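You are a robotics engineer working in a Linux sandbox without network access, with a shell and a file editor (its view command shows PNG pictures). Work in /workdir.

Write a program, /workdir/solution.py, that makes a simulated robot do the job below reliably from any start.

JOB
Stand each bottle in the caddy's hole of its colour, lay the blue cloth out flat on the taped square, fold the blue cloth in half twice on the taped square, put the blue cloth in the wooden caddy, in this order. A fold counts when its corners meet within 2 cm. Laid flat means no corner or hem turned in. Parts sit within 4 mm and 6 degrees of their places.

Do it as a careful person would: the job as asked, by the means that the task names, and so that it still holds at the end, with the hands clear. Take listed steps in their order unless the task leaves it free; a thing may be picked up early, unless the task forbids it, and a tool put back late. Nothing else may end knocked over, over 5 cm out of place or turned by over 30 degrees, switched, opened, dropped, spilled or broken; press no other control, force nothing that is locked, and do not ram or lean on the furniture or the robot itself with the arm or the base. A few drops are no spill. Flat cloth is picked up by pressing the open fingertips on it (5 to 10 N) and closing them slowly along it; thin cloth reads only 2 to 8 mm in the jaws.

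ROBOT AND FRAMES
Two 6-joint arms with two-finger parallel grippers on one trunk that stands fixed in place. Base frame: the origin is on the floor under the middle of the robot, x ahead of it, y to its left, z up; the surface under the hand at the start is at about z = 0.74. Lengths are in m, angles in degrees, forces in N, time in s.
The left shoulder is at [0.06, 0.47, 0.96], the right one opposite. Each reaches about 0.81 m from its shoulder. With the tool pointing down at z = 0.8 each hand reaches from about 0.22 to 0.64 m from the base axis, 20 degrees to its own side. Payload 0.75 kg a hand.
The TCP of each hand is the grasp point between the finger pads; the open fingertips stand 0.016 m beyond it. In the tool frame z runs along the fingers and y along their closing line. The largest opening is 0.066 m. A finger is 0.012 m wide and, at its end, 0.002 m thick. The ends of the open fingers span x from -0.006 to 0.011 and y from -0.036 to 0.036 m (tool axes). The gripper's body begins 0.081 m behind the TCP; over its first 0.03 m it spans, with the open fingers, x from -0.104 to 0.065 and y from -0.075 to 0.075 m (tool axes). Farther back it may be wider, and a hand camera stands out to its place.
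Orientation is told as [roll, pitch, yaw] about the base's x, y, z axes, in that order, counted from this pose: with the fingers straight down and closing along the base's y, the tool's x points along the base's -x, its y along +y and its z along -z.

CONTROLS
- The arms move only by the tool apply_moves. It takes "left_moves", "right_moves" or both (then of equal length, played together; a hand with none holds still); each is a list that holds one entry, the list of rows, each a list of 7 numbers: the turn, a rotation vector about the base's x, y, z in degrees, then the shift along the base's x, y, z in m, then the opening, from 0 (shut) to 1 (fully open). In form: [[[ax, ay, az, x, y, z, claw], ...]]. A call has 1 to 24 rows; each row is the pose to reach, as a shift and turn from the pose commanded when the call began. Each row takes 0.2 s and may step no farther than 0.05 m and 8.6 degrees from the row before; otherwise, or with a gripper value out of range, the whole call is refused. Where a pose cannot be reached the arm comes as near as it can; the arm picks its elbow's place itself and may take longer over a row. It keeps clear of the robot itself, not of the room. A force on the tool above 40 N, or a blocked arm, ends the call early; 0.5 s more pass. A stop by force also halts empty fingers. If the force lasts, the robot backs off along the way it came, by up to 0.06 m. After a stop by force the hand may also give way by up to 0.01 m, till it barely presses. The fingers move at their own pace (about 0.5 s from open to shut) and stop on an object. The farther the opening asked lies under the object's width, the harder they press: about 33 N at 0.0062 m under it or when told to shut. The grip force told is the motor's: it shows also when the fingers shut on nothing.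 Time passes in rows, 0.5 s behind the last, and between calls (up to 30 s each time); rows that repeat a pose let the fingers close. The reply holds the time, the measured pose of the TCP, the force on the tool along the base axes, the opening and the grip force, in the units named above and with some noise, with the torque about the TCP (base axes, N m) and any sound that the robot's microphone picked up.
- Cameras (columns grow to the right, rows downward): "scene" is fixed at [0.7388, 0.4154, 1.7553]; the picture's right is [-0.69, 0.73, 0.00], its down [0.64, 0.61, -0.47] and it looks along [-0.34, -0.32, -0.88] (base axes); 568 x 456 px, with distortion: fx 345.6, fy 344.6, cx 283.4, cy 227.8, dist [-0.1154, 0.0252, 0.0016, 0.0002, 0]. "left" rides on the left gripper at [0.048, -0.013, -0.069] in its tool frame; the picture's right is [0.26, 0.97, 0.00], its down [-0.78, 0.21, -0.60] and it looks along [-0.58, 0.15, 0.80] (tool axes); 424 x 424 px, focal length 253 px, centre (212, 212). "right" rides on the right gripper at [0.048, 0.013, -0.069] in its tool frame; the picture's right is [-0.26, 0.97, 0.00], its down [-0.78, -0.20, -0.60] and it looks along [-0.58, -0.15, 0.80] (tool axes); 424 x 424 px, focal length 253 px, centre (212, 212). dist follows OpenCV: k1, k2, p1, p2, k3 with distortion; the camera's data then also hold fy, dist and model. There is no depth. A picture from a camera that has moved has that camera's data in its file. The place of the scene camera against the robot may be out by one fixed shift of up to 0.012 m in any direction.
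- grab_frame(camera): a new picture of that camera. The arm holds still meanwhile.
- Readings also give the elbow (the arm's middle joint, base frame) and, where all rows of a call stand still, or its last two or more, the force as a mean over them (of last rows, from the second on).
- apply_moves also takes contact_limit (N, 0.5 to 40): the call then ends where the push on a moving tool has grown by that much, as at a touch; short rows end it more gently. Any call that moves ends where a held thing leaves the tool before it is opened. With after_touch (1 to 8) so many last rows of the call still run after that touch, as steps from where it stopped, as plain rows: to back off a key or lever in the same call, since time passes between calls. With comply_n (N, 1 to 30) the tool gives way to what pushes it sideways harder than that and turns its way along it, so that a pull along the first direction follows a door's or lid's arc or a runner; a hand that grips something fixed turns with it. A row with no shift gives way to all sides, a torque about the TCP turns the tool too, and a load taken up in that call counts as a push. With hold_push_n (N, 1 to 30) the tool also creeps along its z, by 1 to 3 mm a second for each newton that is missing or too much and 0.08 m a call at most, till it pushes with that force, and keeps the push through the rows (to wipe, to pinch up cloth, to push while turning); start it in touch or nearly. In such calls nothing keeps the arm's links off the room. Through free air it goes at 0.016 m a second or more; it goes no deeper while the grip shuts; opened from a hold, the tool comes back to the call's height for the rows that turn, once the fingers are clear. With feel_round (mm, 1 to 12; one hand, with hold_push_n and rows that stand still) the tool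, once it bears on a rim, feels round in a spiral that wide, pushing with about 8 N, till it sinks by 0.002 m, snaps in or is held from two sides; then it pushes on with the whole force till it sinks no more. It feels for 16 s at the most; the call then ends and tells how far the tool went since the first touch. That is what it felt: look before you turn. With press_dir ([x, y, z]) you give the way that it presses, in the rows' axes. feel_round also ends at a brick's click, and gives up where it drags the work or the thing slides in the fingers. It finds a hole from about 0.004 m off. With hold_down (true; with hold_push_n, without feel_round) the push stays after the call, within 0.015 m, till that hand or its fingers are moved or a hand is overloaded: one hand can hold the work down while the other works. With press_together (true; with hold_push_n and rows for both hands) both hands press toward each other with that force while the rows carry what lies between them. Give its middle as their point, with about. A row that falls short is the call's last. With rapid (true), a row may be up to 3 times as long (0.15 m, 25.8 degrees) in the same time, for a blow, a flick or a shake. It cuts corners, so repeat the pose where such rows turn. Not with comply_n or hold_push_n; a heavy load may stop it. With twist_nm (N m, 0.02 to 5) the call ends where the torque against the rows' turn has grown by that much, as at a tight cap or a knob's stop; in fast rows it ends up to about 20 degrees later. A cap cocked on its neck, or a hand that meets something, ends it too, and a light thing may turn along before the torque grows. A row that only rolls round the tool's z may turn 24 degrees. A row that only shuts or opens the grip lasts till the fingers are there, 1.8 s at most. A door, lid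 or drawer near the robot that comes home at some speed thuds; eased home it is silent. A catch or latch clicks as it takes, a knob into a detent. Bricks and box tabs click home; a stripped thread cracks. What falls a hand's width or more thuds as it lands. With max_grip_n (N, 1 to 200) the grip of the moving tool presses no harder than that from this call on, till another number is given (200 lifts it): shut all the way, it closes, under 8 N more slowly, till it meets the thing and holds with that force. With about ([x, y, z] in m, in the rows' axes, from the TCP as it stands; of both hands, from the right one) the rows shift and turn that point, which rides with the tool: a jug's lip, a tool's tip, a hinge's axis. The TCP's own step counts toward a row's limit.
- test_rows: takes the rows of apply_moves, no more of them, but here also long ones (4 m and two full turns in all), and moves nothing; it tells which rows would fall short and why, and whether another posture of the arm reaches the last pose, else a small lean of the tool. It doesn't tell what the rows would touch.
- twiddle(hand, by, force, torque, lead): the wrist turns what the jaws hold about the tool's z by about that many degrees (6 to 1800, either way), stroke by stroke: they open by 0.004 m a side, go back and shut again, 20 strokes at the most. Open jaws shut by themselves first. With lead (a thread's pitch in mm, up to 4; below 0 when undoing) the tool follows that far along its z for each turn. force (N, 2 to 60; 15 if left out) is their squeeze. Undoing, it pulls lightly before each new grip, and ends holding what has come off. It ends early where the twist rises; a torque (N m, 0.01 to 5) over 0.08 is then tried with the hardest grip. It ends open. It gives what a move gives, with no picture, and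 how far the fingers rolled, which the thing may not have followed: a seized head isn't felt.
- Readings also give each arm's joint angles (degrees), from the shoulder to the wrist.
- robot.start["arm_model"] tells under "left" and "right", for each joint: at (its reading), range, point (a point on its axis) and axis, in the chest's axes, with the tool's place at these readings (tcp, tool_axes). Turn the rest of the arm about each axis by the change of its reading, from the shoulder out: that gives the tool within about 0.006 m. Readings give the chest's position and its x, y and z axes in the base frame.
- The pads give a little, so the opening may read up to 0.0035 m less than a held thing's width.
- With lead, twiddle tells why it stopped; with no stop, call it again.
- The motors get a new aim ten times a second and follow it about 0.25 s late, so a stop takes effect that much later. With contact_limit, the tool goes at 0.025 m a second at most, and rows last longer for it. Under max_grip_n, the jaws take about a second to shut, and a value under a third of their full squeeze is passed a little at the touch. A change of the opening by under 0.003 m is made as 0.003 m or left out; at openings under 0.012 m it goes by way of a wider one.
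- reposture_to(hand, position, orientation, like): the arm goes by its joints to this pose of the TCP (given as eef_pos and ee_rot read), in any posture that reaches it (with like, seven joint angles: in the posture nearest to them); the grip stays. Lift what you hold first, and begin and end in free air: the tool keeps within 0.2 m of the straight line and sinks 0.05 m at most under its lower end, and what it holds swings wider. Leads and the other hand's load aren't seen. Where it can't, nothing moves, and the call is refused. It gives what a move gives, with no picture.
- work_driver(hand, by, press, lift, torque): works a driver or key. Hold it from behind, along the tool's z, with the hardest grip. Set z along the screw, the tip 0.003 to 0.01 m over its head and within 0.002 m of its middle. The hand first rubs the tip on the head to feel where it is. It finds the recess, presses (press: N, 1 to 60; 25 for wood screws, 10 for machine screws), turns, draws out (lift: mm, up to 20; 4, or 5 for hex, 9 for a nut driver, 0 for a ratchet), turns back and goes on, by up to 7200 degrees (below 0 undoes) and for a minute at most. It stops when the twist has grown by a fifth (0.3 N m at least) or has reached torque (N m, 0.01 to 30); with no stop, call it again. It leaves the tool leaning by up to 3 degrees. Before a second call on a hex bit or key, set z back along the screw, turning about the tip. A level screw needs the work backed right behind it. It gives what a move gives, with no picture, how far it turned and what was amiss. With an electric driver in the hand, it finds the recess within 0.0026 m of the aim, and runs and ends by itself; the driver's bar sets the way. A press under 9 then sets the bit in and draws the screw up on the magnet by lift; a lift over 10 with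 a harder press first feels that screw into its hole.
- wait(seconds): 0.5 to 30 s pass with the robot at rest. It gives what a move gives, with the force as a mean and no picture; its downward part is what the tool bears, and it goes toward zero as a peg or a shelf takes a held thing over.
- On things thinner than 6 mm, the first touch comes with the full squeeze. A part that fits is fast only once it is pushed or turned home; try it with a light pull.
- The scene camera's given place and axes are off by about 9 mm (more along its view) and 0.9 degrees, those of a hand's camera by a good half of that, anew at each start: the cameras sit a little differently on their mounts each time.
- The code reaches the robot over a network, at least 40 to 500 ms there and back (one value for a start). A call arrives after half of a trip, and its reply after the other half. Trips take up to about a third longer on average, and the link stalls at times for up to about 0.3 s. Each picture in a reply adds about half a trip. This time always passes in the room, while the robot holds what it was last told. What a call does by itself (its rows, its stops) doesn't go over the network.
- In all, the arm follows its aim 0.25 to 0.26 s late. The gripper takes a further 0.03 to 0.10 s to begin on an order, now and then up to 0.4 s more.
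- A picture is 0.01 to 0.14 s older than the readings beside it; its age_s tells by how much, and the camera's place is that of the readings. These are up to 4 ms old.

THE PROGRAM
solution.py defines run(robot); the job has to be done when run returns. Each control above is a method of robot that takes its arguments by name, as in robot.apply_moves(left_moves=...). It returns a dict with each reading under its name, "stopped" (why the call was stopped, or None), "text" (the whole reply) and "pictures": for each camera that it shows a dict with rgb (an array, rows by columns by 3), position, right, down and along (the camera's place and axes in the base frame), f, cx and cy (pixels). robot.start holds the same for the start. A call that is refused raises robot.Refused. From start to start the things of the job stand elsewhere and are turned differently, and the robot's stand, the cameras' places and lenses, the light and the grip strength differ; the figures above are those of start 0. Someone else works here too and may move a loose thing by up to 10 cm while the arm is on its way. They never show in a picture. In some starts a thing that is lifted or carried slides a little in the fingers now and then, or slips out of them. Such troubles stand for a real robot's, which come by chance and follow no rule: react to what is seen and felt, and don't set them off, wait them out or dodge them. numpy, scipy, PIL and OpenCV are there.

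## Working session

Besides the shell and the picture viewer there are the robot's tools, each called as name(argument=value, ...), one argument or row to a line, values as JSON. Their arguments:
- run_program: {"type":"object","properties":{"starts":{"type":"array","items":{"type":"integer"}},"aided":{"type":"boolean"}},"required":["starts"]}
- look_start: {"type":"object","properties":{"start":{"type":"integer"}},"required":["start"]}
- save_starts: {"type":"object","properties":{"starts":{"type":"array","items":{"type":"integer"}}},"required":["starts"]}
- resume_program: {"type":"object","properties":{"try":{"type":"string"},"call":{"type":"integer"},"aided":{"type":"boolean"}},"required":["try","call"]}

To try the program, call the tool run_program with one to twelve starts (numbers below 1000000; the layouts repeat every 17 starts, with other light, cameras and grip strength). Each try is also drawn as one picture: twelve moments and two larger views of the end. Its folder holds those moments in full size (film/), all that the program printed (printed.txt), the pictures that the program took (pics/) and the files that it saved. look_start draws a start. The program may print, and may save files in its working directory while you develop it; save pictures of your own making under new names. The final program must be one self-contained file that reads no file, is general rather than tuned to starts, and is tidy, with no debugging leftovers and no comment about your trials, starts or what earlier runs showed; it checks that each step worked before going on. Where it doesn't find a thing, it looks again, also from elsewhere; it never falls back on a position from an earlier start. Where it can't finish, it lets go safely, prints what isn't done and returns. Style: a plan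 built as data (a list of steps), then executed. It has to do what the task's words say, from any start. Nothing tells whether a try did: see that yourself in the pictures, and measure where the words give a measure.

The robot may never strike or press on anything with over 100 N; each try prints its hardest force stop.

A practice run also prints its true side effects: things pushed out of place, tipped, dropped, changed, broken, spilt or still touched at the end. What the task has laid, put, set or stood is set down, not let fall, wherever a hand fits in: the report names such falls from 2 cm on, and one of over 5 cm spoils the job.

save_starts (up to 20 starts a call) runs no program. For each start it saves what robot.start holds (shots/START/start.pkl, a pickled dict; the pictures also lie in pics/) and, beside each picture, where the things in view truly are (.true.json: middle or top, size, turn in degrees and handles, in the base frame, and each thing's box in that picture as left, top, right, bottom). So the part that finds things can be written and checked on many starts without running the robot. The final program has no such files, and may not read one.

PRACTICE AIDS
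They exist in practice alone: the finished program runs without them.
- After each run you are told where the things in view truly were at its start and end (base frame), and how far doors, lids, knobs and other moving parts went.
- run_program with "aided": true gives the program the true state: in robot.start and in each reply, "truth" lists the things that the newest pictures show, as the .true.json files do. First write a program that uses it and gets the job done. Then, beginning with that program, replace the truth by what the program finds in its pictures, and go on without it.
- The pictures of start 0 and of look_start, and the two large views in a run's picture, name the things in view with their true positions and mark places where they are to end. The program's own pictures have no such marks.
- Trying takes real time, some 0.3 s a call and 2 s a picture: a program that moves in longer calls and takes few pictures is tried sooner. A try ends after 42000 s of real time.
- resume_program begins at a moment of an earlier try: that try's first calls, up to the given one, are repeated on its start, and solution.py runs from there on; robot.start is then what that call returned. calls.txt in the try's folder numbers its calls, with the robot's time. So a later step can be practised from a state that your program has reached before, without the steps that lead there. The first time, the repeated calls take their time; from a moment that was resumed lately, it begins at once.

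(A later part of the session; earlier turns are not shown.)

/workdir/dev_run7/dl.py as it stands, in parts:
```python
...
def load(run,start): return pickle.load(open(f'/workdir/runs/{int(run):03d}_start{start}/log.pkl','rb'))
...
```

```bash
cd /workdir; python3 - <<'E'
import pickle,numpy as np
for s in range(12):
    C=pickle.load(open(f'/workdir/runs/007_start{s}/calls.pkl','rb'))['calls']
    for i,(n,k,r) in enumerate(C):
        if r.get('stopped') and i<100:
            prev=[c[2] for c in C[:i] if 't' in c[2] and 'right_eef_pos' in c[2]][-1]
            print(s,i+1,r['stopped'][:110],'dt',round(r['t']-prev['t'],2),'moved',np.round(np.array(r['right_eef_pos'])-prev['right_eef_pos'],3),'op',prev['right_opening'],r['right_opening'],'rows',len(k.get('right_moves',[[]])[0]))
    L=pickle.load(open(f'/workdir/runs/007_start{s}/log.pkl','rb'))
    last={}
    for e in L:
        for name,x in e['truth'].items():
            if 'centre' not in x or 'cloth' in name: continue
            p=np.array(x['centre'])-e['origin']
            if name in last and np.linalg.norm(p-last[name])>0.012 and not('bottle' in name and (abs(p[0]+0.0675)<0.01)): print('   ',s,e['n'],name,np.round(last[name],3),'->',np.round(p,3))
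            last[name]=p
E
grep -h "BOTTLES" runs/007_start0/out.txt | cut -c1-200 | head -3
```

```text
    0 11 canvas post [-0.09   0.506  0.766] -> [0.01  0.506 0.766]
    0 15 canvas post [0.01  0.506 0.766] -> [0.06  0.506 0.766]
    0 81 canvas post [0.06  0.506 0.766] -> [-0.04   0.506  0.766]
    0 81 steel ball [0.01  0.554 0.76 ] -> [0.06  0.554 0.76 ]
    0 83 steel ball [0.06  0.554 0.76 ] -> [0.01  0.554 0.76 ]
    0 89 canvas post [-0.04   0.506  0.766] -> [0.01  0.506 0.766]
    0 89 folded yellow t-shirt [ 0.321 -0.11   0.75 ] -> [ 0.323 -0.113  0.771]
    0 93 canvas post [0.01  0.506 0.766] -> [0.06  0.506 0.766]
    0 117 canvas post [0.06  0.506 0.766] -> [-0.09   0.506  0.766]
    0 120 canvas post [-0.09   0.506  0.766] -> [-0.04   0.506  0.766]
    0 124 folded yellow t-shirt [ 0.323 -0.113  0.771] -> [ 0.321 -0.11   0.75 ]
    0 128 canvas post [-0.04   0.506  0.766] -> [0.01  0.506 0.766]
    0 128 steel ball [0.01  0.554 0.76 ] -> [-0.04   0.554  0.76 ]
    0 133 folded yellow t-shirt [ 0.321 -0.11   0.75 ] -> [ 0.323 -0.113  0.771]
    0 139 canvas post [0.01  0.506 0.766] -> [0.06  0.506 0.766]
    0 139 steel ball [-0.04   0.554  0.76 ] -> [0.01  0.554 0.76 ]
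    0 156 canvas post [0.06  0.506 0.766] -> [-0.04   0.506  0.766]
    0 160 folded yellow t-shirt [ 0.323 -0.113  0.771] -> [ 0.321 -0.11   0.75 ]
    0 163 canvas post [-0.04   0.506  0.766] -> [-0.09   0.506  0.766]
    0 181 canvas post [-0.09   0.506  0.766] -> [0.06  0.506 0.766]
    0 181 steel ball [0.01  0.554 0.76 ] -> [-0.09   0.554  0.76 ]
    0 188 folded yellow t-shirt [ 0.321 -0.11   0.75 ] -> [ 0.323 -0.113  0.771]
    0 195 folded yellow t-shirt [ 0.323 -0.113  0.771] -> [ 0.321 -0.11   0.75 ]
    0 199 folded yellow t-shirt [ 0.321 -0.11   0.75 ] -> [ 0.323 -0.113  0.771]
    0 203 folded yellow t-shirt [ 0.323 -0.113  0.771] -> [ 0.321 -0.11   0.75 ]
    0 206 folded yellow t-shirt [ 0.321 -0.11   0.75 ] -> [ 0.323 -0.113  0.771]
    0 225 canvas post [0.06  0.506 0.766] -> [0.01  0.506 0.766]
    0 230 folded yellow t-shirt [ 0.323 -0.113  0.771] -> [ 0.321 -0.11   0.75 ]
    0 233 canvas post [0.01  0.506 0.766] -> [0.06  0.506 0.766]
    0 233 folded yellow t-shirt [ 0.321 -0.11   0.75 ] -> [ 0.323 -0.113  0.771]
    0 237 canvas post [0.06  0.506 0.766] -> [0.01  0.506 0.766]
    0 241 canvas post [0.01  0.506 0.766] -> [0.06  0.506 0.766]
    0 241 steel ball [-0.09   0.554  0.76 ] -> [-0.04   0.554  0.76 ]
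    0 252 canvas post [0.06  0.506 0.766] -> [-0.04   0.506  0.766]
    0 254 steel ball [-0.04   0.554  0.76 ] -> [0.11  0.554 0.76 ]
    0 259 steel ball [0.11  0.554 0.76 ] -> [0.06  0.554 0.76 ]
    0 262 steel ball [0.06  0.554 0.76 ] -> [0.11  0.554 0.76 ]
    0 270 canvas post [-0.04   0.506  0.766] -> [-0.09   0.506  0.766]
    0 273 canvas post [-0.09   0.506  0.766] -> [-0.04   0.506  0.766]
    1 11 canvas post [-0.09   0.506  0.766] -> [0.01  0.506 0.766]
    1 15 canvas post [0.01  0.506 0.766] -> [0.06  0.506 0.766]
    1 84 canvas post [0.06  0.506 0.766] -> [-0.04   0.506  0.766]
    1 92 canvas post [-0.04   0.506  0.766] -> [0.01  0.506 0.766]
    1 92 folded yellow t-shirt [ 0.321 -0.11   0.75 ] -> [ 0.323 -0.113  0.771]
    1 96 canvas post [0.01  0.506 0.766] -> [-0.09   0.506  0.766]
    1 96 folded yellow t-shirt [ 0.323 -0.113  0.771] -> [ 0.321 -0.11   0.75 ]
    1 108 canvas post [-0.09   0.506  0.766] -> [-0.04   0.506  0.766]
    1 108 folded yellow t-shirt [ 0.321 -0.11   0.75 ] -> [ 0.323 -0.113  0.771]
    1 130 folded yellow t-shirt [ 0.323 -0.113  0.771] -> [ 0.321 -0.11   0.75 ]
    1 133 canvas post [-0.04   0.506  0.766] -> [0.01  0.506 0.766]
    1 139 canvas post [0.01  0.506 0.766] -> [0.06  0.506 0.766]
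    1 139 folded yellow t-shirt [ 0.321 -0.11   0.75 ] -> [ 0.323 -0.113  0.771]
    1 148 canvas post [0.06  0.506 0.766] -> [-0.09   0.506  0.766]
    1 148 folded yellow t-shirt [ 0.323 -0.113  0.771] -> [ 0.321 -0.11   0.75 ]
    1 151 canvas post [-0.09   0.506  0.766] -> [-0.04   0.506  0.766]
    1 158 folded yellow t-shirt [ 0.321 -0.11   0.75 ] -> [ 0.323 -0.113  0.771]
    1 178 folded yellow t-shirt [ 0.323 -0.113  0.771] -> [ 0.321 -0.11   0.75 ]
    1 182 folded yellow t-shirt [ 0.321 -0.11   0.75 ] -> [ 0.323 -0.113  0.771]
    1 207 canvas post [-0.04   0.506  0.766] -> [-0.09   0.506  0.766]
    1 210 canvas post [-0.09   0.506  0.766] -> [-0.04   0.506  0.766]
    1 214 folded yellow t-shirt [ 0.323 -0.113  0.771] -> [ 0.321 -0.11   0.75 ]
    1 218 canvas post [-0.04   0.506  0.766] -> [0.01  0.506 0.766]
    1 218 folded yellow t-shirt [ 0.321 -0.11   0.75 ] -> [ 0.323 -0.113  0.771]
    1 218 steel ball [0.01  0.554 0.76 ] -> [-0.04   0.554  0.76 ]
    1 228 canvas post [0.01  0.506 0.766] -> [-0.09   0.506  0.766]
    1 228 steel ball [-0.04   0.554  0.76 ] -> [0.01  0.554 0.76 ]
    1 243 folded yellow t-shirt [ 0.323 -0.113  0.771] -> [ 0.321 -0.11   0.75 ]
    1 247 canvas post [-0.09   0.506  0.766] -> [-0.04   0.506  0.766]
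    1 251 canvas post [-0.04   0.506  0.766] -> [0.01  0.506 0.766]
    1 251 folded yellow t-shirt [ 0.321 -0.11   0.75 ] -> [ 0.323 -0.113  0.771]
    1 251 steel ball [0.01  0.554 0.76 ] -> [-0.04   0.554  0.76 ]
    1 261 canvas post [0.01  0.506 0.766] -> [-0.04   0.506  0.766]
    1 261 steel ball [-0.04   0.554  0.76 ] -> [0.01  0.554 0.76 ]
    2 8 canvas post [0.01  0.506 0.766] -> [-0.09   0.506  0.766]
    2 11 canvas post [-0.09   0.506  0.766] -> [0.01  0.506 0.766]
    2 15 canvas post [0.01  0.506 0.766] -> [0.06  0.506 0.766]
    2 107 canvas post [0.06  0.506 0.766] -> [-0.04   0.506  0.766]
    2 115 canvas post [-0.04   0.506  0.766] -> [0.01  0.506 0.766]
    2 115 folded yellow t-shirt [ 0.321 -0.11   0.75 ] -> [ 0.323 -0.113  0.771]
    2 119 canvas post [0.01  0.506 0.766] -> [0.06  0.506 0.766]
    2 119 folded yellow t-shirt [ 0.323 -0.113  0.771] -> [ 0.321 -0.11   0.75 ]
    2 129 canvas post [0.06  0.506 0.766] -> [-0.04   0.506  0.766]
    2 129 folded yellow t-shirt [ 0.321 -0.11   0.75 ] -> [ 0.323 -0.113  0.771]
    2 150 folded yellow t-shirt [ 0.323 -0.113  0.771] -> [ 0.321 -0.11   0.75 ]
    2 153 canvas post [-0.04   0.506  0.766] -> [-0.09   0.506  0.766]
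    2 170 canvas post [-0.09   0.506  0.766] -> [0.06  0.506 0.766]
    2 170 folded yellow t-shirt [ 0.321 -0.11   0.75 ] -> [ 0.323 -0.113  0.771]
    2 177 canvas post [0.06  0.506 0.766] -> [-0.04   0.506  0.766]
    2 177 folded yellow t-shirt [ 0.323 -0.113  0.771] -> [ 0.321 -0.11   0.75 ]
    2 183 folded yellow t-shirt [ 0.321 -0.11   0.75 ] -> [ 0.323 -0.113  0.771]
    2 198 canvas post [-0.04   0.506  0.766] -> [-0.09   0.506  0.766]
    2 201 canvas post [-0.09   0.506  0.766] -> [-0.04   0.506  0.766]
    2 205 folded yellow t-shirt [ 0.323 -0.113  0.771] -> [ 0.321 -0.11   0.75 ]
    2 209 canvas post [-0.04   0.506  0.766] -> [0.06  0.506 0.766]
    2 219 folded yellow t-shirt [ 0.321 -0.11   0.75 ] -> [ 0.323 -0.113  0.771]
    2 236 canvas post [0.06  0.506 0.766] -> [-0.09   0.506  0.766]
    2 239 canvas post [-0.09   0.506  0.766] -> [-0.04   0.506  0.766]
    2 243 folded yellow t-shirt [ 0.323 -0.113  0.771] -> [ 0.321 -0.11   0.75 ]
    2 247 canvas post [-0.04   0.506  0.766] -> [0.01  0.506 0.766]
    2 247 folded yellow t-shirt [ 0.321 -0.11   0.75 ] -> [ 0.323 -0.113  0.771]
    2 251 steel ball [0.01  0.554 0.76 ] -> [-0.04   0.554  0.76 ]
    2 258 steel ball [-0.04   0.554  0.76 ] -> [0.01  0.554 0.76 ]
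    2 262 steel ball [0.01  0.554 0.76 ] -> [-0.04   0.554  0.76 ]
    3 11 canvas post [-0.09   0.506  0.766] -> [0.01  0.506 0.766]
    3 15 canvas post [0.01  0.506 0.766] -> [0.06  0.506 0.766]
    3 82 canvas post [0.06  0.506 0.766] -> [-0.04   0.506  0.766]
    3 90 folded yellow t-shirt [ 0.321 -0.11   0.75 ] -> [ 0.323 -0.113  0.771]
    3 90 canvas post [-0.04   0.506  0.766] -> [0.01  0.506 0.766]
    3 94 steel ball [0.01  0.554 0.76 ] -> [-0.04   0.554  0.76 ]
    3 105 steel ball [-0.04   0.554  0.76 ] -> [0.01  0.554 0.76 ]
    3 109 steel ball [0.01  0.554 0.76 ] -> [-0.04   0.554  0.76 ]
    3 120 canvas post [0.01  0.506 0.766] -> [-0.09   0.506  0.766]
    3 120 steel ball [-0.04   0.554  0.76 ] -> [0.01  0.554 0.76 ]
    3 122 canvas post [-0.09   0.506  0.766] -> [-0.04   0.506  0.766]
    3 128 canvas post [-0.04   0.506  0.766] -> [0.01  0.506 0.766]
    3 137 canvas post [0.01  0.506 0.766] -> [-0.09   0.506  0.766]
    3 140 canvas post [-0.09   0.506  0.766] -> [-0.04   0.506  0.766]
    3 144 folded yellow t-shirt [ 0.323 -0.113  0.771] -> [ 0.321 -0.11   0.75 ]
    3 144 canvas post [-0.04   0.506  0.766] -> [-0.09   0.506  0.766]
    3 147 folded yellow t-shirt [ 0.321 -0.11   0.75 ] -> [ 0.323 -0.113  0.771]
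    3 147 canvas post [-0.09   0.506  0.766] -> [-0.04   0.506  0.766]
    3 165 folded yellow t-shirt [ 0.323 -0.113  0.771] -> [ 0.321 -0.11   0.75 ]
    3 168 folded yellow t-shirt [ 0.321 -0.11   0.75 ] -> [ 0.323 -0.113  0.771]
    3 168 canvas post [-0.04   0.506  0.766] -> [0.06  0.506 0.766]
    3 168 steel ball [0.01  0.554 0.76 ] -> [-0.04   0.554  0.76 ]
    3 172 canvas post [0.06  0.506 0.766] -> [0.01  0.506 0.766]
    3 172 steel ball [-0.04   0.554  0.76 ] -> [-0.09   0.554  0.76 ]
    3 175 canvas post [0.01  0.506 0.766] -> [0.06  0.506 0.766]
    3 192 folded yellow t-shirt [ 0.323 -0.113  0.771] -> [ 0.321 -0.11   0.75 ]
    3 195 folded yellow t-shirt [ 0.321 -0.11   0.75 ] -> [ 0.323 -0.113  0.771]
    3 195 steel ball [-0.09   0.554  0.76 ] -> [-0.04   0.554  0.76 ]
    3 199 canvas post [0.06  0.506 0.766] -> [0.01  0.506 0.766]
    3 199 steel ball [-0.04   0.554  0.76 ] -> [-0.09   0.554  0.76 ]
    3 202 canvas post [0.01  0.506 0.766] -> [0.06  0.506 0.766]
    3 209 steel ball [-0.09   0.554  0.76 ] -> [-0.04   0.554  0.76 ]
    3 218 folded yellow t-shirt [ 0.323 -0.113  0.771] -> [ 0.321 -0.11   0.75 ]
    3 221 folded yellow t-shirt [ 0.321 -0.11   0.75 ] -> [ 0.323 -0.113  0.771]
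    3 225 canvas post [0.06  0.506 0.766] -> [0.01  0.506 0.766]
    3 225 steel ball [-0.04   0.554  0.76 ] -> [-0.09   0.554  0.76 ]
    3 229 canvas post [0.01  0.506 0.766] -> [-0.09   0.506  0.766]
    3 229 steel ball [-0.09   0.554  0.76 ] -> [0.11  0.554 0.76 ]
    3 241 canvas post [-0.09   0.506  0.766] -> [-0.04   0.506  0.766]
    3 241 steel ball [0.11  0.554 0.76 ] -> [0.06  0.554 0.76 ]
    3 243 steel ball [0.06  0.554 0.76 ] -> [0.11  0.554 0.76 ]
    3 247 steel ball [0.11  0.554 0.76 ] -> [0.06  0.554 0.76 ]
    3 250 steel ball [0.06  0.554 0.76 ] -> [0.11  0.554 0.76 ]
    3 255 canvas post [-0.04   0.506  0.766] -> [-0.09   0.506  0.766]
    3 258 canvas post [-0.09   0.506  0.766] -> [-0.04   0.506  0.766]
    4 11 canvas post [-0.09   0.506  0.766] -> [0.01  0.506 0.766]
    4 15 canvas post [0.01  0.506 0.766] -> [0.06  0.506 0.766]
    4 105 canvas post [0.06  0.506 0.766] -> [-0.09   0.506  0.766]
    4 109 canvas post [-0.09   0.506  0.766] -> [-0.04   0.506  0.766]
    4 117 canvas post [-0.04   0.506  0.766] -> [0.01  0.506 0.766]
    4 117 folded yellow t-shirt [ 0.321 -0.11   0.75 ] -> [ 0.323 -0.113  0.771]
    4 121 canvas post [0.01  0.506 0.766] -> [-0.04   0.506  0.766]
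    4 149 canvas post [-0.04   0.506  0.766] -> [-0.09   0.506  0.766]
    4 152 canvas post [-0.09   0.506  0.766] -> [-0.04   0.506  0.766]
    4 152 steel ball [0.01  0.554 0.76 ] -> [0.06  0.554 0.76 ]
    4 153 canvas post [-0.04   0.506  0.766] -> [-0.09   0.506  0.766]
    4 156 folded yellow t-shirt [ 0.323 -0.113  0.771] -> [ 0.321 -0.11   0.75 ]
    4 159 canvas post [-0.09   0.506  0.766] -> [-0.04   0.506  0.766]
    4 159 folded yellow t-shirt [ 0.321 -0.11   0.75 ] -> [ 0.323 -0.113  0.771]
    4 160 canvas post [-0.04   0.506  0.766] -> [-0.09   0.506  0.766]
    4 174 folded yellow t-shirt [ 0.323 -0.113  0.771] -> [ 0.321 -0.11   0.75 ]
    4 177 canvas post [-0.09   0.506  0.766] -> [0.06  0.506 0.766]
    4 177 steel ball [0.06  0.554 0.76 ] -> [-0.04   0.554  0.76 ]
    4 181 canvas post [0.06  0.506 0.766] -> [0.01  0.506 0.766]
    4 181 steel ball [-0.04   0.554  0.76 ] -> [-0.09   0.554  0.76 ]
    4 184 canvas post [0.01  0.506 0.766] -> [-0.04   0.506  0.766]
    4 191 folded yellow t-shirt [ 0.321 -0.11   0.75 ] -> [ 0.323 -0.113  0.771]
    4 205 canvas post [-0.04   0.506  0.766] -> [-0.09   0.506  0.766]
    4 208 steel ball [-0.09   0.554  0.76 ] -> [0.01  0.554 0.76 ]
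    4 212 folded yellow t-shirt [ 0.323 -0.113  0.771] -> [ 0.321 -0.11   0.75 ]
    4 216 canvas post [-0.09   0.506  0.766] -> [0.06  0.506 0.766]
    4 216 steel ball [0.01  0.554 0.76 ] -> [-0.04   0.554  0.76 ]
    4 224 canvas post [0.06  0.506 0.766] -> [0.01  0.506 0.766]
    4 224 folded yellow t-shirt [ 0.321 -0.11   0.75 ] -> [ 0.323 -0.113  0.771]
    4 224 steel ball [-0.04   0.554  0.76 ] -> [0.01  0.554 0.76 ]
    4 228 canvas post [0.01  0.506 0.766] -> [0.06  0.506 0.766]
    4 230 canvas post [0.06  0.506 0.766] -> [-0.09   0.506  0.766]
    4 236 canvas post [-0.09   0.506  0.766] -> [-0.04   0.506  0.766]
    4 240 canvas post [-0.04   0.506  0.766] -> [0.06  0.506 0.766]
    4 253 canvas post [0.06  0.506 0.766] -> [0.01  0.506 0.766]
    4 258 canvas post [0.01  0.506 0.766] -> [0.06  0.506 0.766]
    4 261 canvas post [0.06  0.506 0.766] -> [0.01  0.506 0.766]
    4 266 canvas post [0.01  0.506 0.766] -> [-0.09   0.506  0.766]
    5 8 canvas post [0.01  0.506 0.766] -> [-0.09   0.506  0.766]
    5 11 canvas post [-0.09   0.506  0.766] -> [0.01  0.506 0.766]
    5 15 canvas post [0.01  0.506 0.766] -> [0.06  0.506 0.766]
    5 95 canvas post [0.06  0.506 0.766] -> [-0.04   0.506  0.766]
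    5 95 steel ball [0.01  0.554 0.76 ] -> [0.06  0.554 0.76 ]
    5 97 steel ball [0.06  0.554 0.76 ] -> [0.01  0.554 0.76 ]
    5 103 folded yellow t-shirt [ 0.321 -0.11   0.75 ] -> [ 0.323 -0.113  0.771]
    5 107 canvas post [-0.04   0.506  0.766] -> [0.06  0.506 0.766]
    5 107 steel ball [0.01  0.554 0.76 ] -> [-0.04   0.554  0.76 ]
    5 117 canvas post [0.06  0.506 0.766] -> [-0.04   0.506  0.766]
    5 117 steel ball [-0.04   0.554  0.76 ] -> [0.11  0.554 0.76 ]
    5 131 canvas post [-0.04   0.506  0.766] -> [-0.09   0.506  0.766]
    5 134 canvas post [-0.09   0.506  0.766] -> [-0.04   0.506  0.766]
    5 138 folded yellow t-shirt [ 0.323 -0.113  0.771] -> [ 0.321 -0.11   0.75 ]
    5 141 folded yellow t-shirt [ 0.321 -0.11   0.75 ] -> [ 0.323 -0.113  0.771]
    5 156 folded yellow t-shirt [ 0.323 -0.113  0.771] -> [ 0.321 -0.11   0.75 ]
    5 159 canvas post [-0.04   0.506  0.766] -> [0.06  0.506 0.766]
    5 159 folded yellow t-shirt [ 0.321 -0.11   0.75 ] -> [ 0.323 -0.113  0.771]
    5 159 steel ball [0.11  0.554 0.76 ] -> [-0.09   0.554  0.76 ]
    5 163 canvas post [0.06  0.506 0.766] -> [0.01  0.506 0.766]
    5 166 canvas post [0.01  0.506 0.766] -> [-0.09   0.506  0.766]
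    5 166 folded yellow t-shirt [ 0.323 -0.113  0.771] -> [ 0.321 -0.11   0.75 ]
    5 172 folded yellow t-shirt [ 0.321 -0.11   0.75 ] -> [ 0.323 -0.113  0.771]
    5 185 canvas post [-0.09   0.506  0.766] -> [-0.04   0.506  0.766]
    5 189 folded yellow t-shirt [ 0.323 -0.113  0.771] -> [ 0.321 -0.11   0.75 ]
< truncated lines 212-250 >
...-> [-0.09   0.554  0.76 ]
    6 190 folded yellow t-shirt [ 0.323 -0.113  0.771] -> [ 0.321 -0.11   0.75 ]
    6 193 folded yellow t-shirt [ 0.321 -0.11   0.75 ] -> [ 0.323 -0.113  0.771]
    6 197 canvas post [0.06  0.506 0.766] -> [0.01  0.506 0.766]
    6 201 canvas post [0.01  0.506 0.766] -> [0.06  0.506 0.766]
    6 205 steel ball [-0.09   0.554  0.76 ] -> [-0.04   0.554  0.76 ]
    6 211 canvas post [0.06  0.506 0.766] -> [-0.04   0.506  0.766]
    6 211 steel ball [-0.04   0.554  0.76 ] -> [0.11  0.554 0.76 ]
    6 225 canvas post [-0.04   0.506  0.766] -> [-0.09   0.506  0.766]
    6 228 canvas post [-0.09   0.506  0.766] -> [-0.04   0.506  0.766]
    6 232 folded yellow t-shirt [ 0.323 -0.113  0.771] -> [ 0.321 -0.11   0.75 ]
    6 237 canvas post [-0.04   0.506  0.766] -> [0.06  0.506 0.766]
    6 237 steel ball [0.11  0.554 0.76 ] -> [0.01  0.554 0.76 ]
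    6 241 canvas post [0.06  0.506 0.766] -> [0.01  0.506 0.766]
    6 244 folded yellow t-shirt [ 0.321 -0.11   0.75 ] -> [ 0.323 -0.113  0.771]
    6 244 steel ball [0.01  0.554 0.76 ] -> [-0.04   0.554  0.76 ]
    6 248 canvas post [0.01  0.506 0.766] -> [0.06  0.506 0.766]
    6 248 steel ball [-0.04   0.554  0.76 ] -> [0.01  0.554 0.76 ]
7 22 stopped in row 5 (right hand): the held thing left the tool; the commanded pose is now the measured one dt 2.1 moved [0.003 0.003 0.052] op 0.0336 0.0147 rows 13
    7 11 canvas post [-0.09   0.506  0.766] -> [0.01  0.506 0.766]
    7 15 canvas post [0.01  0.506 0.766] -> [0.06  0.506 0.766]
    7 109 canvas post [0.06  0.506 0.766] -> [-0.04   0.506  0.766]
    7 121 canvas post [-0.04   0.506  0.766] -> [0.01  0.506 0.766]
    7 121 folded yellow t-shirt [ 0.321 -0.11   0.75 ] -> [ 0.323 -0.113  0.771]
    7 135 canvas post [0.01  0.506 0.766] -> [-0.04   0.506  0.766]
    7 135 steel ball [0.01  0.554 0.76 ] -> [0.11  0.554 0.76 ]
    7 145 canvas post [-0.04   0.506  0.766] -> [-0.09   0.506  0.766]
    7 149 canvas post [-0.09   0.506  0.766] -> [0.06  0.506 0.766]
    7 149 steel ball [0.11  0.554 0.76 ] -> [0.01  0.554 0.76 ]
    7 168 canvas post [0.06  0.506 0.766] -> [-0.04   0.506  0.766]
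    7 168 steel ball [0.01  0.554 0.76 ] -> [0.11  0.554 0.76 ]
    7 172 folded yellow t-shirt [ 0.323 -0.113  0.771] -> [ 0.321 -0.11   0.75 ]
    7 176 canvas post [-0.04   0.506  0.766] -> [0.01  0.506 0.766]
    7 176 folded yellow t-shirt [ 0.321 -0.11   0.75 ] -> [ 0.323 -0.113  0.771]
    7 176 steel ball [0.11  0.554 0.76 ] -> [-0.04   0.554  0.76 ]
    7 188 canvas post [0.01  0.506 0.766] -> [-0.04   0.506  0.766]
    7 188 steel ball [-0.04   0.554  0.76 ] -> [-0.09   0.554  0.76 ]
    7 192 folded yellow t-shirt [ 0.323 -0.113  0.771] -> [ 0.321 -0.11   0.75 ]
    7 196 canvas post [-0.04   0.506  0.766] -> [0.01  0.506 0.766]
    7 196 steel ball [-0.09   0.554  0.76 ] -> [-0.04   0.554  0.76 ]
    7 202 folded yellow t-shirt [ 0.321 -0.11   0.75 ] -> [ 0.323 -0.113  0.771]
    7 208 canvas post [0.01  0.506 0.766] -> [-0.04   0.506  0.766]
    7 208 steel ball [-0.04   0.554  0.76 ] -> [0.01  0.554 0.76 ]
    7 216 canvas post [-0.04   0.506  0.766] -> [0.06  0.506 0.766]
    7 232 canvas post [0.06  0.506 0.766] -> [-0.04   0.506  0.766]
    7 235 canvas post [-0.04   0.506  0.766] -> [-0.09   0.506  0.766]
    7 251 canvas post [-0.09   0.506  0.766] -> [0.06  0.506 0.766]
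    7 256 canvas post [0.06  0.506 0.766] -> [-0.09   0.506  0.766]
    8 11 canvas post [-0.09   0.506  0.766] -> [0.01  0.506 0.766]
    8 15 canvas post [0.01  0.506 0.766] -> [0.06  0.506 0.766]
    8 87 canvas post [0.06  0.506 0.766] -> [-0.09   0.506  0.766]
    8 91 canvas post [-0.09   0.506  0.766] -> [-0.04   0.506  0.766]
    8 99 folded yellow t-shirt [ 0.321 -0.11   0.75 ] -> [ 0.323 -0.113  0.771]
    8 103 canvas post [-0.04   0.506  0.766] -> [0.06  0.506 0.766]
    8 103 folded yellow t-shirt [ 0.323 -0.113  0.771] -> [ 0.321 -0.11   0.75 ]
    8 107 steel ball [0.01  0.554 0.76 ] -> [-0.04   0.554  0.76 ]
    8 113 canvas post [0.06  0.506 0.766] -> [-0.04   0.506  0.766]
    8 113 folded yellow t-shirt [ 0.321 -0.11   0.75 ] -> [ 0.323 -0.113  0.771]
    8 137 canvas post [-0.04   0.506  0.766] -> [-0.09   0.506  0.766]
    8 137 folded yellow t-shirt [ 0.323 -0.113  0.771] -> [ 0.321 -0.11   0.75 ]
    8 156 canvas post [-0.09   0.506  0.766] -> [0.06  0.506 0.766]
    8 156 folded yellow t-shirt [ 0.321 -0.11   0.75 ] -> [ 0.323 -0.113  0.771]
    8 163 canvas post [0.06  0.506 0.766] -> [-0.04   0.506  0.766]
    8 163 folded yellow t-shirt [ 0.323 -0.113  0.771] -> [ 0.321 -0.11   0.75 ]
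    8 171 folded yellow t-shirt [ 0.321 -0.11   0.75 ] -> [ 0.323 -0.113  0.771]
    8 175 canvas post [-0.04   0.506  0.766] -> [-0.09   0.506  0.766]
    8 186 canvas post [-0.09   0.506  0.766] -> [-0.04   0.506  0.766]
    8 193 folded yellow t-shirt [ 0.323 -0.113  0.771] -> [ 0.321 -0.11   0.75 ]
    8 205 canvas post [-0.04   0.506  0.766] -> [0.06  0.506 0.766]
    8 205 folded yellow t-shirt [ 0.321 -0.11   0.75 ] -> [ 0.323 -0.113  0.771]
    8 205 steel ball [-0.04   0.554  0.76 ] -> [-0.09   0.554  0.76 ]
    8 206 canvas post [0.06  0.506 0.766] -> [0.01  0.506 0.766]
    8 211 folded yellow t-shirt [ 0.323 -0.113  0.771] -> [ 0.321 -0.11   0.75 ]
    8 217 canvas post [0.01  0.506 0.766] -> [0.06  0.506 0.766]
    8 217 folded yellow t-shirt [ 0.321 -0.11   0.75 ] -> [ 0.323 -0.113  0.771]
    8 217 steel ball [-0.09   0.554  0.76 ] -> [-0.04   0.554  0.76 ]
9 47 stopped in row 3 (right hand): it sank and bears again, or is held from two sides; the commanded pose is now t dt 10.8 moved [ 0.001 -0.008 -0.006] op 0.0333 0.0325 rows 3
    9 11 canvas post [-0.09   0.506  0.766] -> [0.01  0.506 0.766]
    9 15 canvas post [0.01  0.506 0.766] -> [0.06  0.506 0.766]
    9 63 canvas post [0.06  0.506 0.766] -> [-0.04   0.506  0.766]
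    9 75 canvas post [-0.04   0.506  0.766] -> [0.01  0.506 0.766]
    9 75 folded yellow t-shirt [ 0.321 -0.11   0.75 ] -> [ 0.323 -0.113  0.771]
    9 79 canvas post [0.01  0.506 0.766] -> [-0.04   0.506  0.766]
    9 89 steel ball [0.01  0.554 0.76 ] -> [0.11  0.554 0.76 ]
    9 106 canvas post [-0.04   0.506  0.766] -> [-0.09   0.506  0.766]
    9 109 canvas post [-0.09   0.506  0.766] -> [-0.04   0.506  0.766]
    9 113 folded yellow t-shirt [ 0.323 -0.113  0.771] -> [ 0.321 -0.11   0.75 ]
    9 117 canvas post [-0.04   0.506  0.766] -> [0.01  0.506 0.766]
    9 117 steel ball [0.11  0.554 0.76 ] -> [-0.04   0.554  0.76 ]
    9 121 folded yellow t-shirt [ 0.321 -0.11   0.75 ] -> [ 0.323 -0.113  0.771]
    9 127 canvas post [0.01  0.506 0.766] -> [0.06  0.506 0.766]
    9 127 steel ball [-0.04   0.554  0.76 ] -> [0.01  0.554 0.76 ]
    9 133 canvas post [0.06  0.506 0.766] -> [-0.04   0.506  0.766]
    9 149 folded yellow t-shirt [ 0.323 -0.113  0.771] -> [ 0.321 -0.11   0.75 ]
    9 153 canvas post [-0.04   0.506  0.766] -> [0.01  0.506 0.766]
    9 153 steel ball [0.01  0.554 0.76 ] -> [-0.04   0.554  0.76 ]
    9 157 folded yellow t-shirt [ 0.321 -0.11   0.75 ] -> [ 0.323 -0.113  0.771]
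    9 163 canvas post [0.01  0.506 0.766] -> [-0.09   0.506  0.766]
    9 163 steel ball [-0.04   0.554  0.76 ] -> [0.01  0.554 0.76 ]
    9 182 canvas post [-0.09   0.506  0.766] -> [-0.04   0.506  0.766]
    9 186 folded yellow t-shirt [ 0.323 -0.113  0.771] -> [ 0.321 -0.11   0.75 ]
    9 194 folded yellow t-shirt [ 0.321 -0.11   0.75 ] -> [ 0.323 -0.113  0.771]
    9 203 folded yellow t-shirt [ 0.323 -0.113  0.771] -> [ 0.321 -0.11   0.75 ]
    9 206 canvas post [-0.04   0.506  0.766] -> [0.06  0.506 0.766]
    9 206 folded yellow t-shirt [ 0.321 -0.11   0.75 ] -> [ 0.323 -0.113  0.771]
    9 206 steel ball [0.01  0.554 0.76 ] -> [-0.09   0.554  0.76 ]
    9 210 canvas post [0.06  0.506 0.766] -> [-0.09   0.506  0.766]
    9 213 canvas post [-0.09   0.506  0.766] -> [-0.04   0.506  0.766]
    9 213 folded yellow t-shirt [ 0.323 -0.113  0.771] -> [ 0.321 -0.11   0.75 ]
    9 219 folded yellow t-shirt [ 0.321 -0.11   0.75 ] -> [ 0.323 -0.113  0.771]
    9 220 canvas post [-0.04   0.506  0.766] -> [-0.09   0.506  0.766]
    9 224 canvas post [-0.09   0.506  0.766] -> [-0.04   0.506  0.766]
    9 235 folded yellow t-shirt [ 0.323 -0.113  0.771] -> [ 0.321 -0.11   0.75 ]
    9 243 folded yellow t-shirt [ 0.321 -0.11   0.75 ] -> [ 0.323 -0.113  0.771]
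10 22 stopped in row 6 (right hand): the held thing left the tool; the commanded pose is now the measured one dt 2.4 moved [0.019 0.017 0.048] op 0.0326 0.0078 rows 15
    10 8 folded yellow t-shirt [ 0.323 -0.113  0.771] -> [ 0.321 -0.11   0.75 ]
    10 11 canvas post [-0.09   0.506  0.766] -> [0.01  0.506 0.766]
    10 15 canvas post [0.01  0.506 0.766] -> [0.06  0.506 0.766]
    10 121 canvas post [0.06  0.506 0.766] -> [-0.04   0.506  0.766]
    10 125 steel ball [0.01  0.554 0.76 ] -> [0.06  0.554 0.76 ]
    10 127 steel ball [0.06  0.554 0.76 ] -> [0.01  0.554 0.76 ]
    10 133 folded yellow t-shirt [ 0.321 -0.11   0.75 ] -> [ 0.323 -0.113  0.771]
    10 133 canvas post [-0.04   0.506  0.766] -> [0.01  0.506 0.766]
    10 147 canvas post [0.01  0.506 0.766] -> [-0.04   0.506  0.766]
    10 147 steel ball [0.01  0.554 0.76 ] -> [0.11  0.554 0.76 ]
    10 164 canvas post [-0.04   0.506  0.766] -> [-0.09   0.506  0.766]
    10 167 canvas post [-0.09   0.506  0.766] -> [-0.04   0.506  0.766]
    10 171 folded yellow t-shirt [ 0.323 -0.113  0.771] -> [ 0.321 -0.11   0.75 ]
    10 174 canvas post [-0.04   0.506  0.766] -> [-0.09   0.506  0.766]
    10 174 steel ball [0.11  0.554 0.76 ] -> [0.06  0.554 0.76 ]
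    10 192 canvas post [-0.09   0.506  0.766] -> [0.06  0.506 0.766]
    10 192 steel ball [0.06  0.554 0.76 ] -> [-0.09   0.554  0.76 ]
    10 196 canvas post [0.06  0.506 0.766] -> [0.01  0.506 0.766]
    10 199 canvas post [0.01  0.506 0.766] -> [0.06  0.506 0.766]
    10 205 steel ball [-0.09   0.554  0.76 ] -> [-0.04   0.554  0.76 ]
    10 220 canvas post [0.06  0.506 0.766] -> [0.01  0.506 0.766]
    10 220 steel ball [-0.04   0.554  0.76 ] -> [-0.09   0.554  0.76 ]
    10 223 canvas post [0.01  0.506 0.766] -> [-0.04   0.506  0.766]
    10 230 folded yellow t-shirt [ 0.321 -0.11   0.75 ] -> [ 0.323 -0.113  0.771]
    10 243 canvas post [-0.04   0.506  0.766] -> [-0.09   0.506  0.766]
    10 246 canvas post [-0.09   0.506  0.766] -> [-0.04   0.506  0.766]
    10 250 folded yellow t-shirt [ 0.323 -0.113  0.771] -> [ 0.321 -0.11   0.75 ]
    10 250 steel ball [-0.09   0.554  0.76 ] -> [0.11  0.554 0.76 ]
    10 254 canvas post [-0.04   0.506  0.766] -> [0.01  0.506 0.766]
    10 254 steel ball [0.11  0.554 0.76 ] -> [-0.04   0.554  0.76 ]
    10 258 folded yellow t-shirt [ 0.321 -0.11   0.75 ] -> [ 0.323 -0.113  0.771]
    10 264 canvas post [0.01  0.506 0.766] -> [-0.04   0.506  0.766]
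    10 264 steel ball [-0.04   0.554  0.76 ] -> [0.01  0.554 0.76 ]
    10 266 canvas post [-0.04   0.506  0.766] -> [0.06  0.506 0.766]
    10 282 canvas post [0.06  0.506 0.766] -> [-0.09   0.506  0.766]
    10 285 canvas post [-0.09   0.506  0.766] -> [-0.04   0.506  0.766]
    10 289 folded yellow t-shirt [ 0.323 -0.113  0.771] -> [ 0.321 -0.11   0.75 ]
    10 297 folded yellow t-shirt [ 0.321 -0.11   0.75 ] -> [ 0.323 -0.113  0.771]
    10 306 folded yellow t-shirt [ 0.323 -0.113  0.771] -> [ 0.321 -0.11   0.75 ]
    10 309 canvas post [-0.04   0.506  0.766] -> [0.06  0.506 0.766]
    10 309 steel ball [0.01  0.554 0.76 ] -> [-0.09   0.554  0.76 ]
    11 11 canvas post [-0.09   0.506  0.766] -> [0.01  0.506 0.766]
    11 15 canvas post [0.01  0.506 0.766] -> [0.06  0.506 0.766]
    11 61 canvas post [0.06  0.506 0.766] -> [0.01  0.506 0.766]
    11 61 steel ball [0.01  0.554 0.76 ] -> [-0.04   0.554  0.76 ]
    11 63 canvas post [0.01  0.506 0.766] -> [0.06  0.506 0.766]
    11 63 steel ball [-0.04   0.554  0.76 ] -> [0.01  0.554 0.76 ]
    11 95 canvas post [0.06  0.506 0.766] -> [-0.04   0.506  0.766]
    11 103 canvas post [-0.04   0.506  0.766] -> [0.01  0.506 0.766]
    11 103 folded yellow t-shirt [ 0.321 -0.11   0.75 ] -> [ 0.323 -0.113  0.771]
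    11 107 canvas post [0.01  0.506 0.766] -> [0.06  0.506 0.766]
    11 107 steel ball [0.01  0.554 0.76 ] -> [-0.04   0.554  0.76 ]
    11 117 canvas post [0.06  0.506 0.766] -> [-0.04   0.506  0.766]
    11 117 steel ball [-0.04   0.554  0.76 ] -> [0.11  0.554 0.76 ]
    11 142 folded yellow t-shirt [ 0.323 -0.113  0.771] -> [ 0.321 -0.11   0.75 ]
    11 146 canvas post [-0.04   0.506  0.766] -> [-0.09   0.506  0.766]
    11 146 folded yellow t-shirt [ 0.321 -0.11   0.75 ] -> [ 0.323 -0.113  0.771]
    11 158 canvas post [-0.09   0.506  0.766] -> [-0.04   0.506  0.766]
    11 172 canvas post [-0.04   0.506  0.766] -> [-0.09   0.506  0.766]
    11 175 canvas post [-0.09   0.506  0.766] -> [-0.04   0.506  0.766]
    11 179 folded yellow t-shirt [ 0.323 -0.113  0.771] -> [ 0.321 -0.11   0.75 ]
    11 184 folded yellow t-shirt [ 0.321 -0.11   0.75 ] -> [ 0.323 -0.113  0.771]
    11 208 canvas post [-0.04   0.506  0.766] -> [0.06  0.506 0.766]
    11 208 steel ball [0.11  0.554 0.76 ] -> [0.01  0.554 0.76 ]
    11 223 canvas post [0.06  0.506 0.766] -> [-0.09   0.506  0.766]
    11 226 canvas post [-0.09   0.506  0.766] -> [-0.04   0.506  0.766]
    11 230 folded yellow t-shirt [ 0.323 -0.113  0.771] -> [ 0.321 -0.11   0.75 ]
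    11 234 canvas post [-0.04   0.506  0.766] -> [0.06  0.506 0.766]
    11 234 steel ball [0.01  0.554 0.76 ] -> [-0.04   0.554  0.76 ]
    11 236 canvas post [0.06  0.506 0.766] -> [-0.09   0.506  0.766]
    11 236 steel ball [-0.04   0.554  0.76 ] -> [0.01  0.554 0.76 ]
    11 242 canvas post [-0.09   0.506  0.766] -> [-0.04   0.506  0.766]
    11 242 folded yellow t-shirt [ 0.321 -0.11   0.75 ] -> [ 0.323 -0.113  0.771]
    11 246 canvas post [-0.04   0.506  0.766] -> [0.06  0.506 0.766]
    11 246 steel ball [0.01  0.554 0.76 ] -> [-0.09   0.554  0.76 ]
    11 256 canvas post [0.06  0.506 0.766] -> [-0.04   0.506  0.766]
    11 256 steel ball [-0.09   0.554  0.76 ] -> [0.11  0.554 0.76 ]
    11 278 folded yellow t-shirt [ 0.323 -0.113  0.771] -> [ 0.321 -0.11   0.75 ]
    11 281 canvas post [-0.04   0.506  0.766] -> [-0.09   0.506  0.766]
    11 281 steel ball [0.11  0.554 0.76 ] -> [0.01  0.554 0.76 ]
    11 300 canvas post [-0.09   0.506  0.766] -> [0.06  0.506 0.766]
    11 300 folded yellow t-shirt [ 0.321 -0.11   0.75 ] -> [ 0.323 -0.113  0.771]
[17 t=15.4] BOTTLES caddy [-0.066  -0.3492] 0.0 btvw true [-0.0675 -0.35    0.756 ] stood {} loose {'black': ([0.4, 1.4], 0.0, 0), 'teal': ([1.2, 1.5], 0.0, 0), 'violet': ([0.5, 1.6], 0.0, 0), 'white'
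[31 t=36.4] BOTTLES caddy [-0.0664 -0.3489] 0.5 btvw true [-0.0675 -0.35    0.756 ] stood {'white': ([-0.1, 0.7], 0.005, 0)} loose {'black': ([0.0, 1.8], 0.0, 0), 'violet': ([0.9, 1.6], 0.0, 0), 'teal
[35 t=43.0] BOTTLES caddy [-0.0664 -0.3492] 0.5 btvw true [-0.0675 -0.35    0.756 ] stood {'white': ([-0.1, 0.4], 0.005, 0)} loose {'black': ([0.0, 1.4], 0.0, 0), 'violet': ([0.9, 2.0], 0.0, 0), 'teal
```

```bash
cd /workdir/dev; cat t21.py t22.py t25.py; cat sheet.py | head -20; grep -c "" ../runs/007_start*/out.txt; tail -qn1 ../runs/007_start*/out.txt
```

```text
from dl import *
run=int(sys.argv[1]); ims=[]; N=int(sys.argv[3]) if len(sys.argv)>3 else 7
for s in sys.argv[2].split(','):
    L=load(run,s); row=[]
    for i,e in enumerate(L):
        if e['tag']=='surveyl': row.append(draw_outline([e,L[i+1]],f's{s}',half=0.24,cell=0.0012))
    row=row[:N]; ims+=row+[np.zeros((9,9,3),np.uint8)]*(N-len(row))
save(ims,N,int(1900/N))
from dl import *
run=int(sys.argv[1]); ims=[]; first=True
for s in starts(run):
    L=load(run,s)
    for i,e in enumerate(L):
        if e['tag']=='surveyl' and e['truth']['blue cloth']['lies_open']>0.93:
            if first: print(e['truth']['blue cloth']); first=False
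            o=Outline([view_of(e),view_of(L[i+1])]); C=corners(L[i+1]); sides,ang,gaps=o.box()
            ts=[np.linalg.norm(C[a]-C[b]) for a,b in ((0,1),(1,2),(2,3),(3,0))]
            print(s,e['n'],e['truth']['blue cloth']['lies_open'],'true sides',np.round(np.array(ts)*1000).astype(int),'z',np.round((C[:,2]-TABLE)*1000).astype(int),'| box',np.round(sides*1000).astype(int),round(ang),'gaps',np.round(gaps*1000).astype(int),'fill',round(o.area/sides.prod(),3),'area',round(o.area/.265**2,3),o.lies_flat(),o.is_on_square())
import re,sys,glob,ast
run=int(sys.argv[1])
for d in sorted(glob.glob(f'/workdir/runs/{run:03d}_start*'),key=lambda d:int(d.split('start')[-1])):
    s=d.split('start')[-1]; cur=None; before=None
    for l in open(d+'/out.txt'):
        m=re.search(r'SURVEY open ([0-9.]+)',l)
        if m:
            if cur and (before<0.9 or len(sys.argv)>2): print(f's{s}',before,' '.join(cur),'=>',m[1])
            before=float(m[1]); cur=None
        elif 'OPEN UP' in l: cur=['OU']
        elif 'SPREAD' in l: cur=['SP']
        elif cur is not None:
            m=re.search(r'hold (\w)\w+ op ([0-9.]+) corners at (\[.*\])',l)
            if m:
                c=ast.literal_eval(m[3]); k=c.index(min(c)); t=f"{m[1]}{m[2]}@c{k}:{min(c)}"+(f"+{sorted(c)[1]}" if sorted(c)[1]<60 else "")
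                if not any(x[0]==m[1] and x.split('@')[-1][:2]==f'c{k}' for x in cur[-3:] if '@' in x) or float(m[2])<0.6: cur.append(t)
            m=re.search(r'TRAIL ([0-9.]+) .*\]\), ([0-9.]+)',l)
            if m: cur.append(f'T{m[1]}/{m[2]}')
            m=re.search(r'stretch [0-9.]+ ([0-9.]+)',l)
            if m:
                if cur[-1].startswith('w'): cur.pop()
                cur.append('w'+m[1])
import sys, pickle, numpy as np, cv2
def sheet(ims, cols=4, size=424):
    out=[]
    for im in ims:
        s=size/max(im.shape[:2]); im=cv2.resize(im,None,fx=s,fy=s,interpolation=cv2.INTER_AREA if s<1 else cv2.INTER_CUBIC)
        c=np.zeros((size,size,3),np.uint8); c[:im.shape[0],:im.shape[1]]=im[:size,:size]; out.append(c)
    while len(out)%cols: out.append(out[0]*0)
    return np.vstack([np.hstack(out[i:i+cols]) for i in range(0,len(out),cols)])
if __name__=='__main__':
    ims=[]
    for d in sys.argv[1].split(','):
        for e in pickle.load(open(f'/workdir/runs/{d}/log.pkl','rb')):
            if len(sys.argv)>2 and sys.argv[2]!='all' and e['cam'] not in sys.argv[2]: continue
            im=np.ascontiguousarray(e['pic']['rgb'][:,:,::-1]); cv2.putText(im,f"{e['n']} {e['cam']}",(5,20),0,0.6,(0,0,255),2); ims.append(im)
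    cv2.imwrite('/workdir/tmp/sheet.png',sheet(ims,int(sys.argv[3]) if len(sys.argv)>3 else 4,int(sys.argv[4]) if len(sys.argv)>4 else 424))
../runs/007_start0/out.txt:229
../runs/007_start1/out.txt:227
../runs/007_start10/out.txt:305
../runs/007_start11/out.txt:242
../runs/007_start2/out.txt:241
../runs/007_start3/out.txt:220
../runs/007_start4/out.txt:232
../runs/007_start5/out.txt:234
../runs/007_start6/out.txt:210
../runs/007_start7/out.txt:291
../runs/007_start8/out.txt:194
../runs/007_start9/out.txt:206
[275 t=441.6] real seconds 2836
[281 t=467.1] real seconds 3231
[311 t=487.5] real seconds 2792
[302 t=648.5] real seconds 3945
[271 t=464.6] real seconds 2584
[260 t=492.1] real seconds 2939
[271 t=447.4] real seconds 2690
[273 t=472.7] real seconds 2741
[250 t=396.6] real seconds 2465
[278 t=445.7] real seconds 2387
[229 t=451.1] real seconds 2416
[258 t=439.2] real seconds 2973
```

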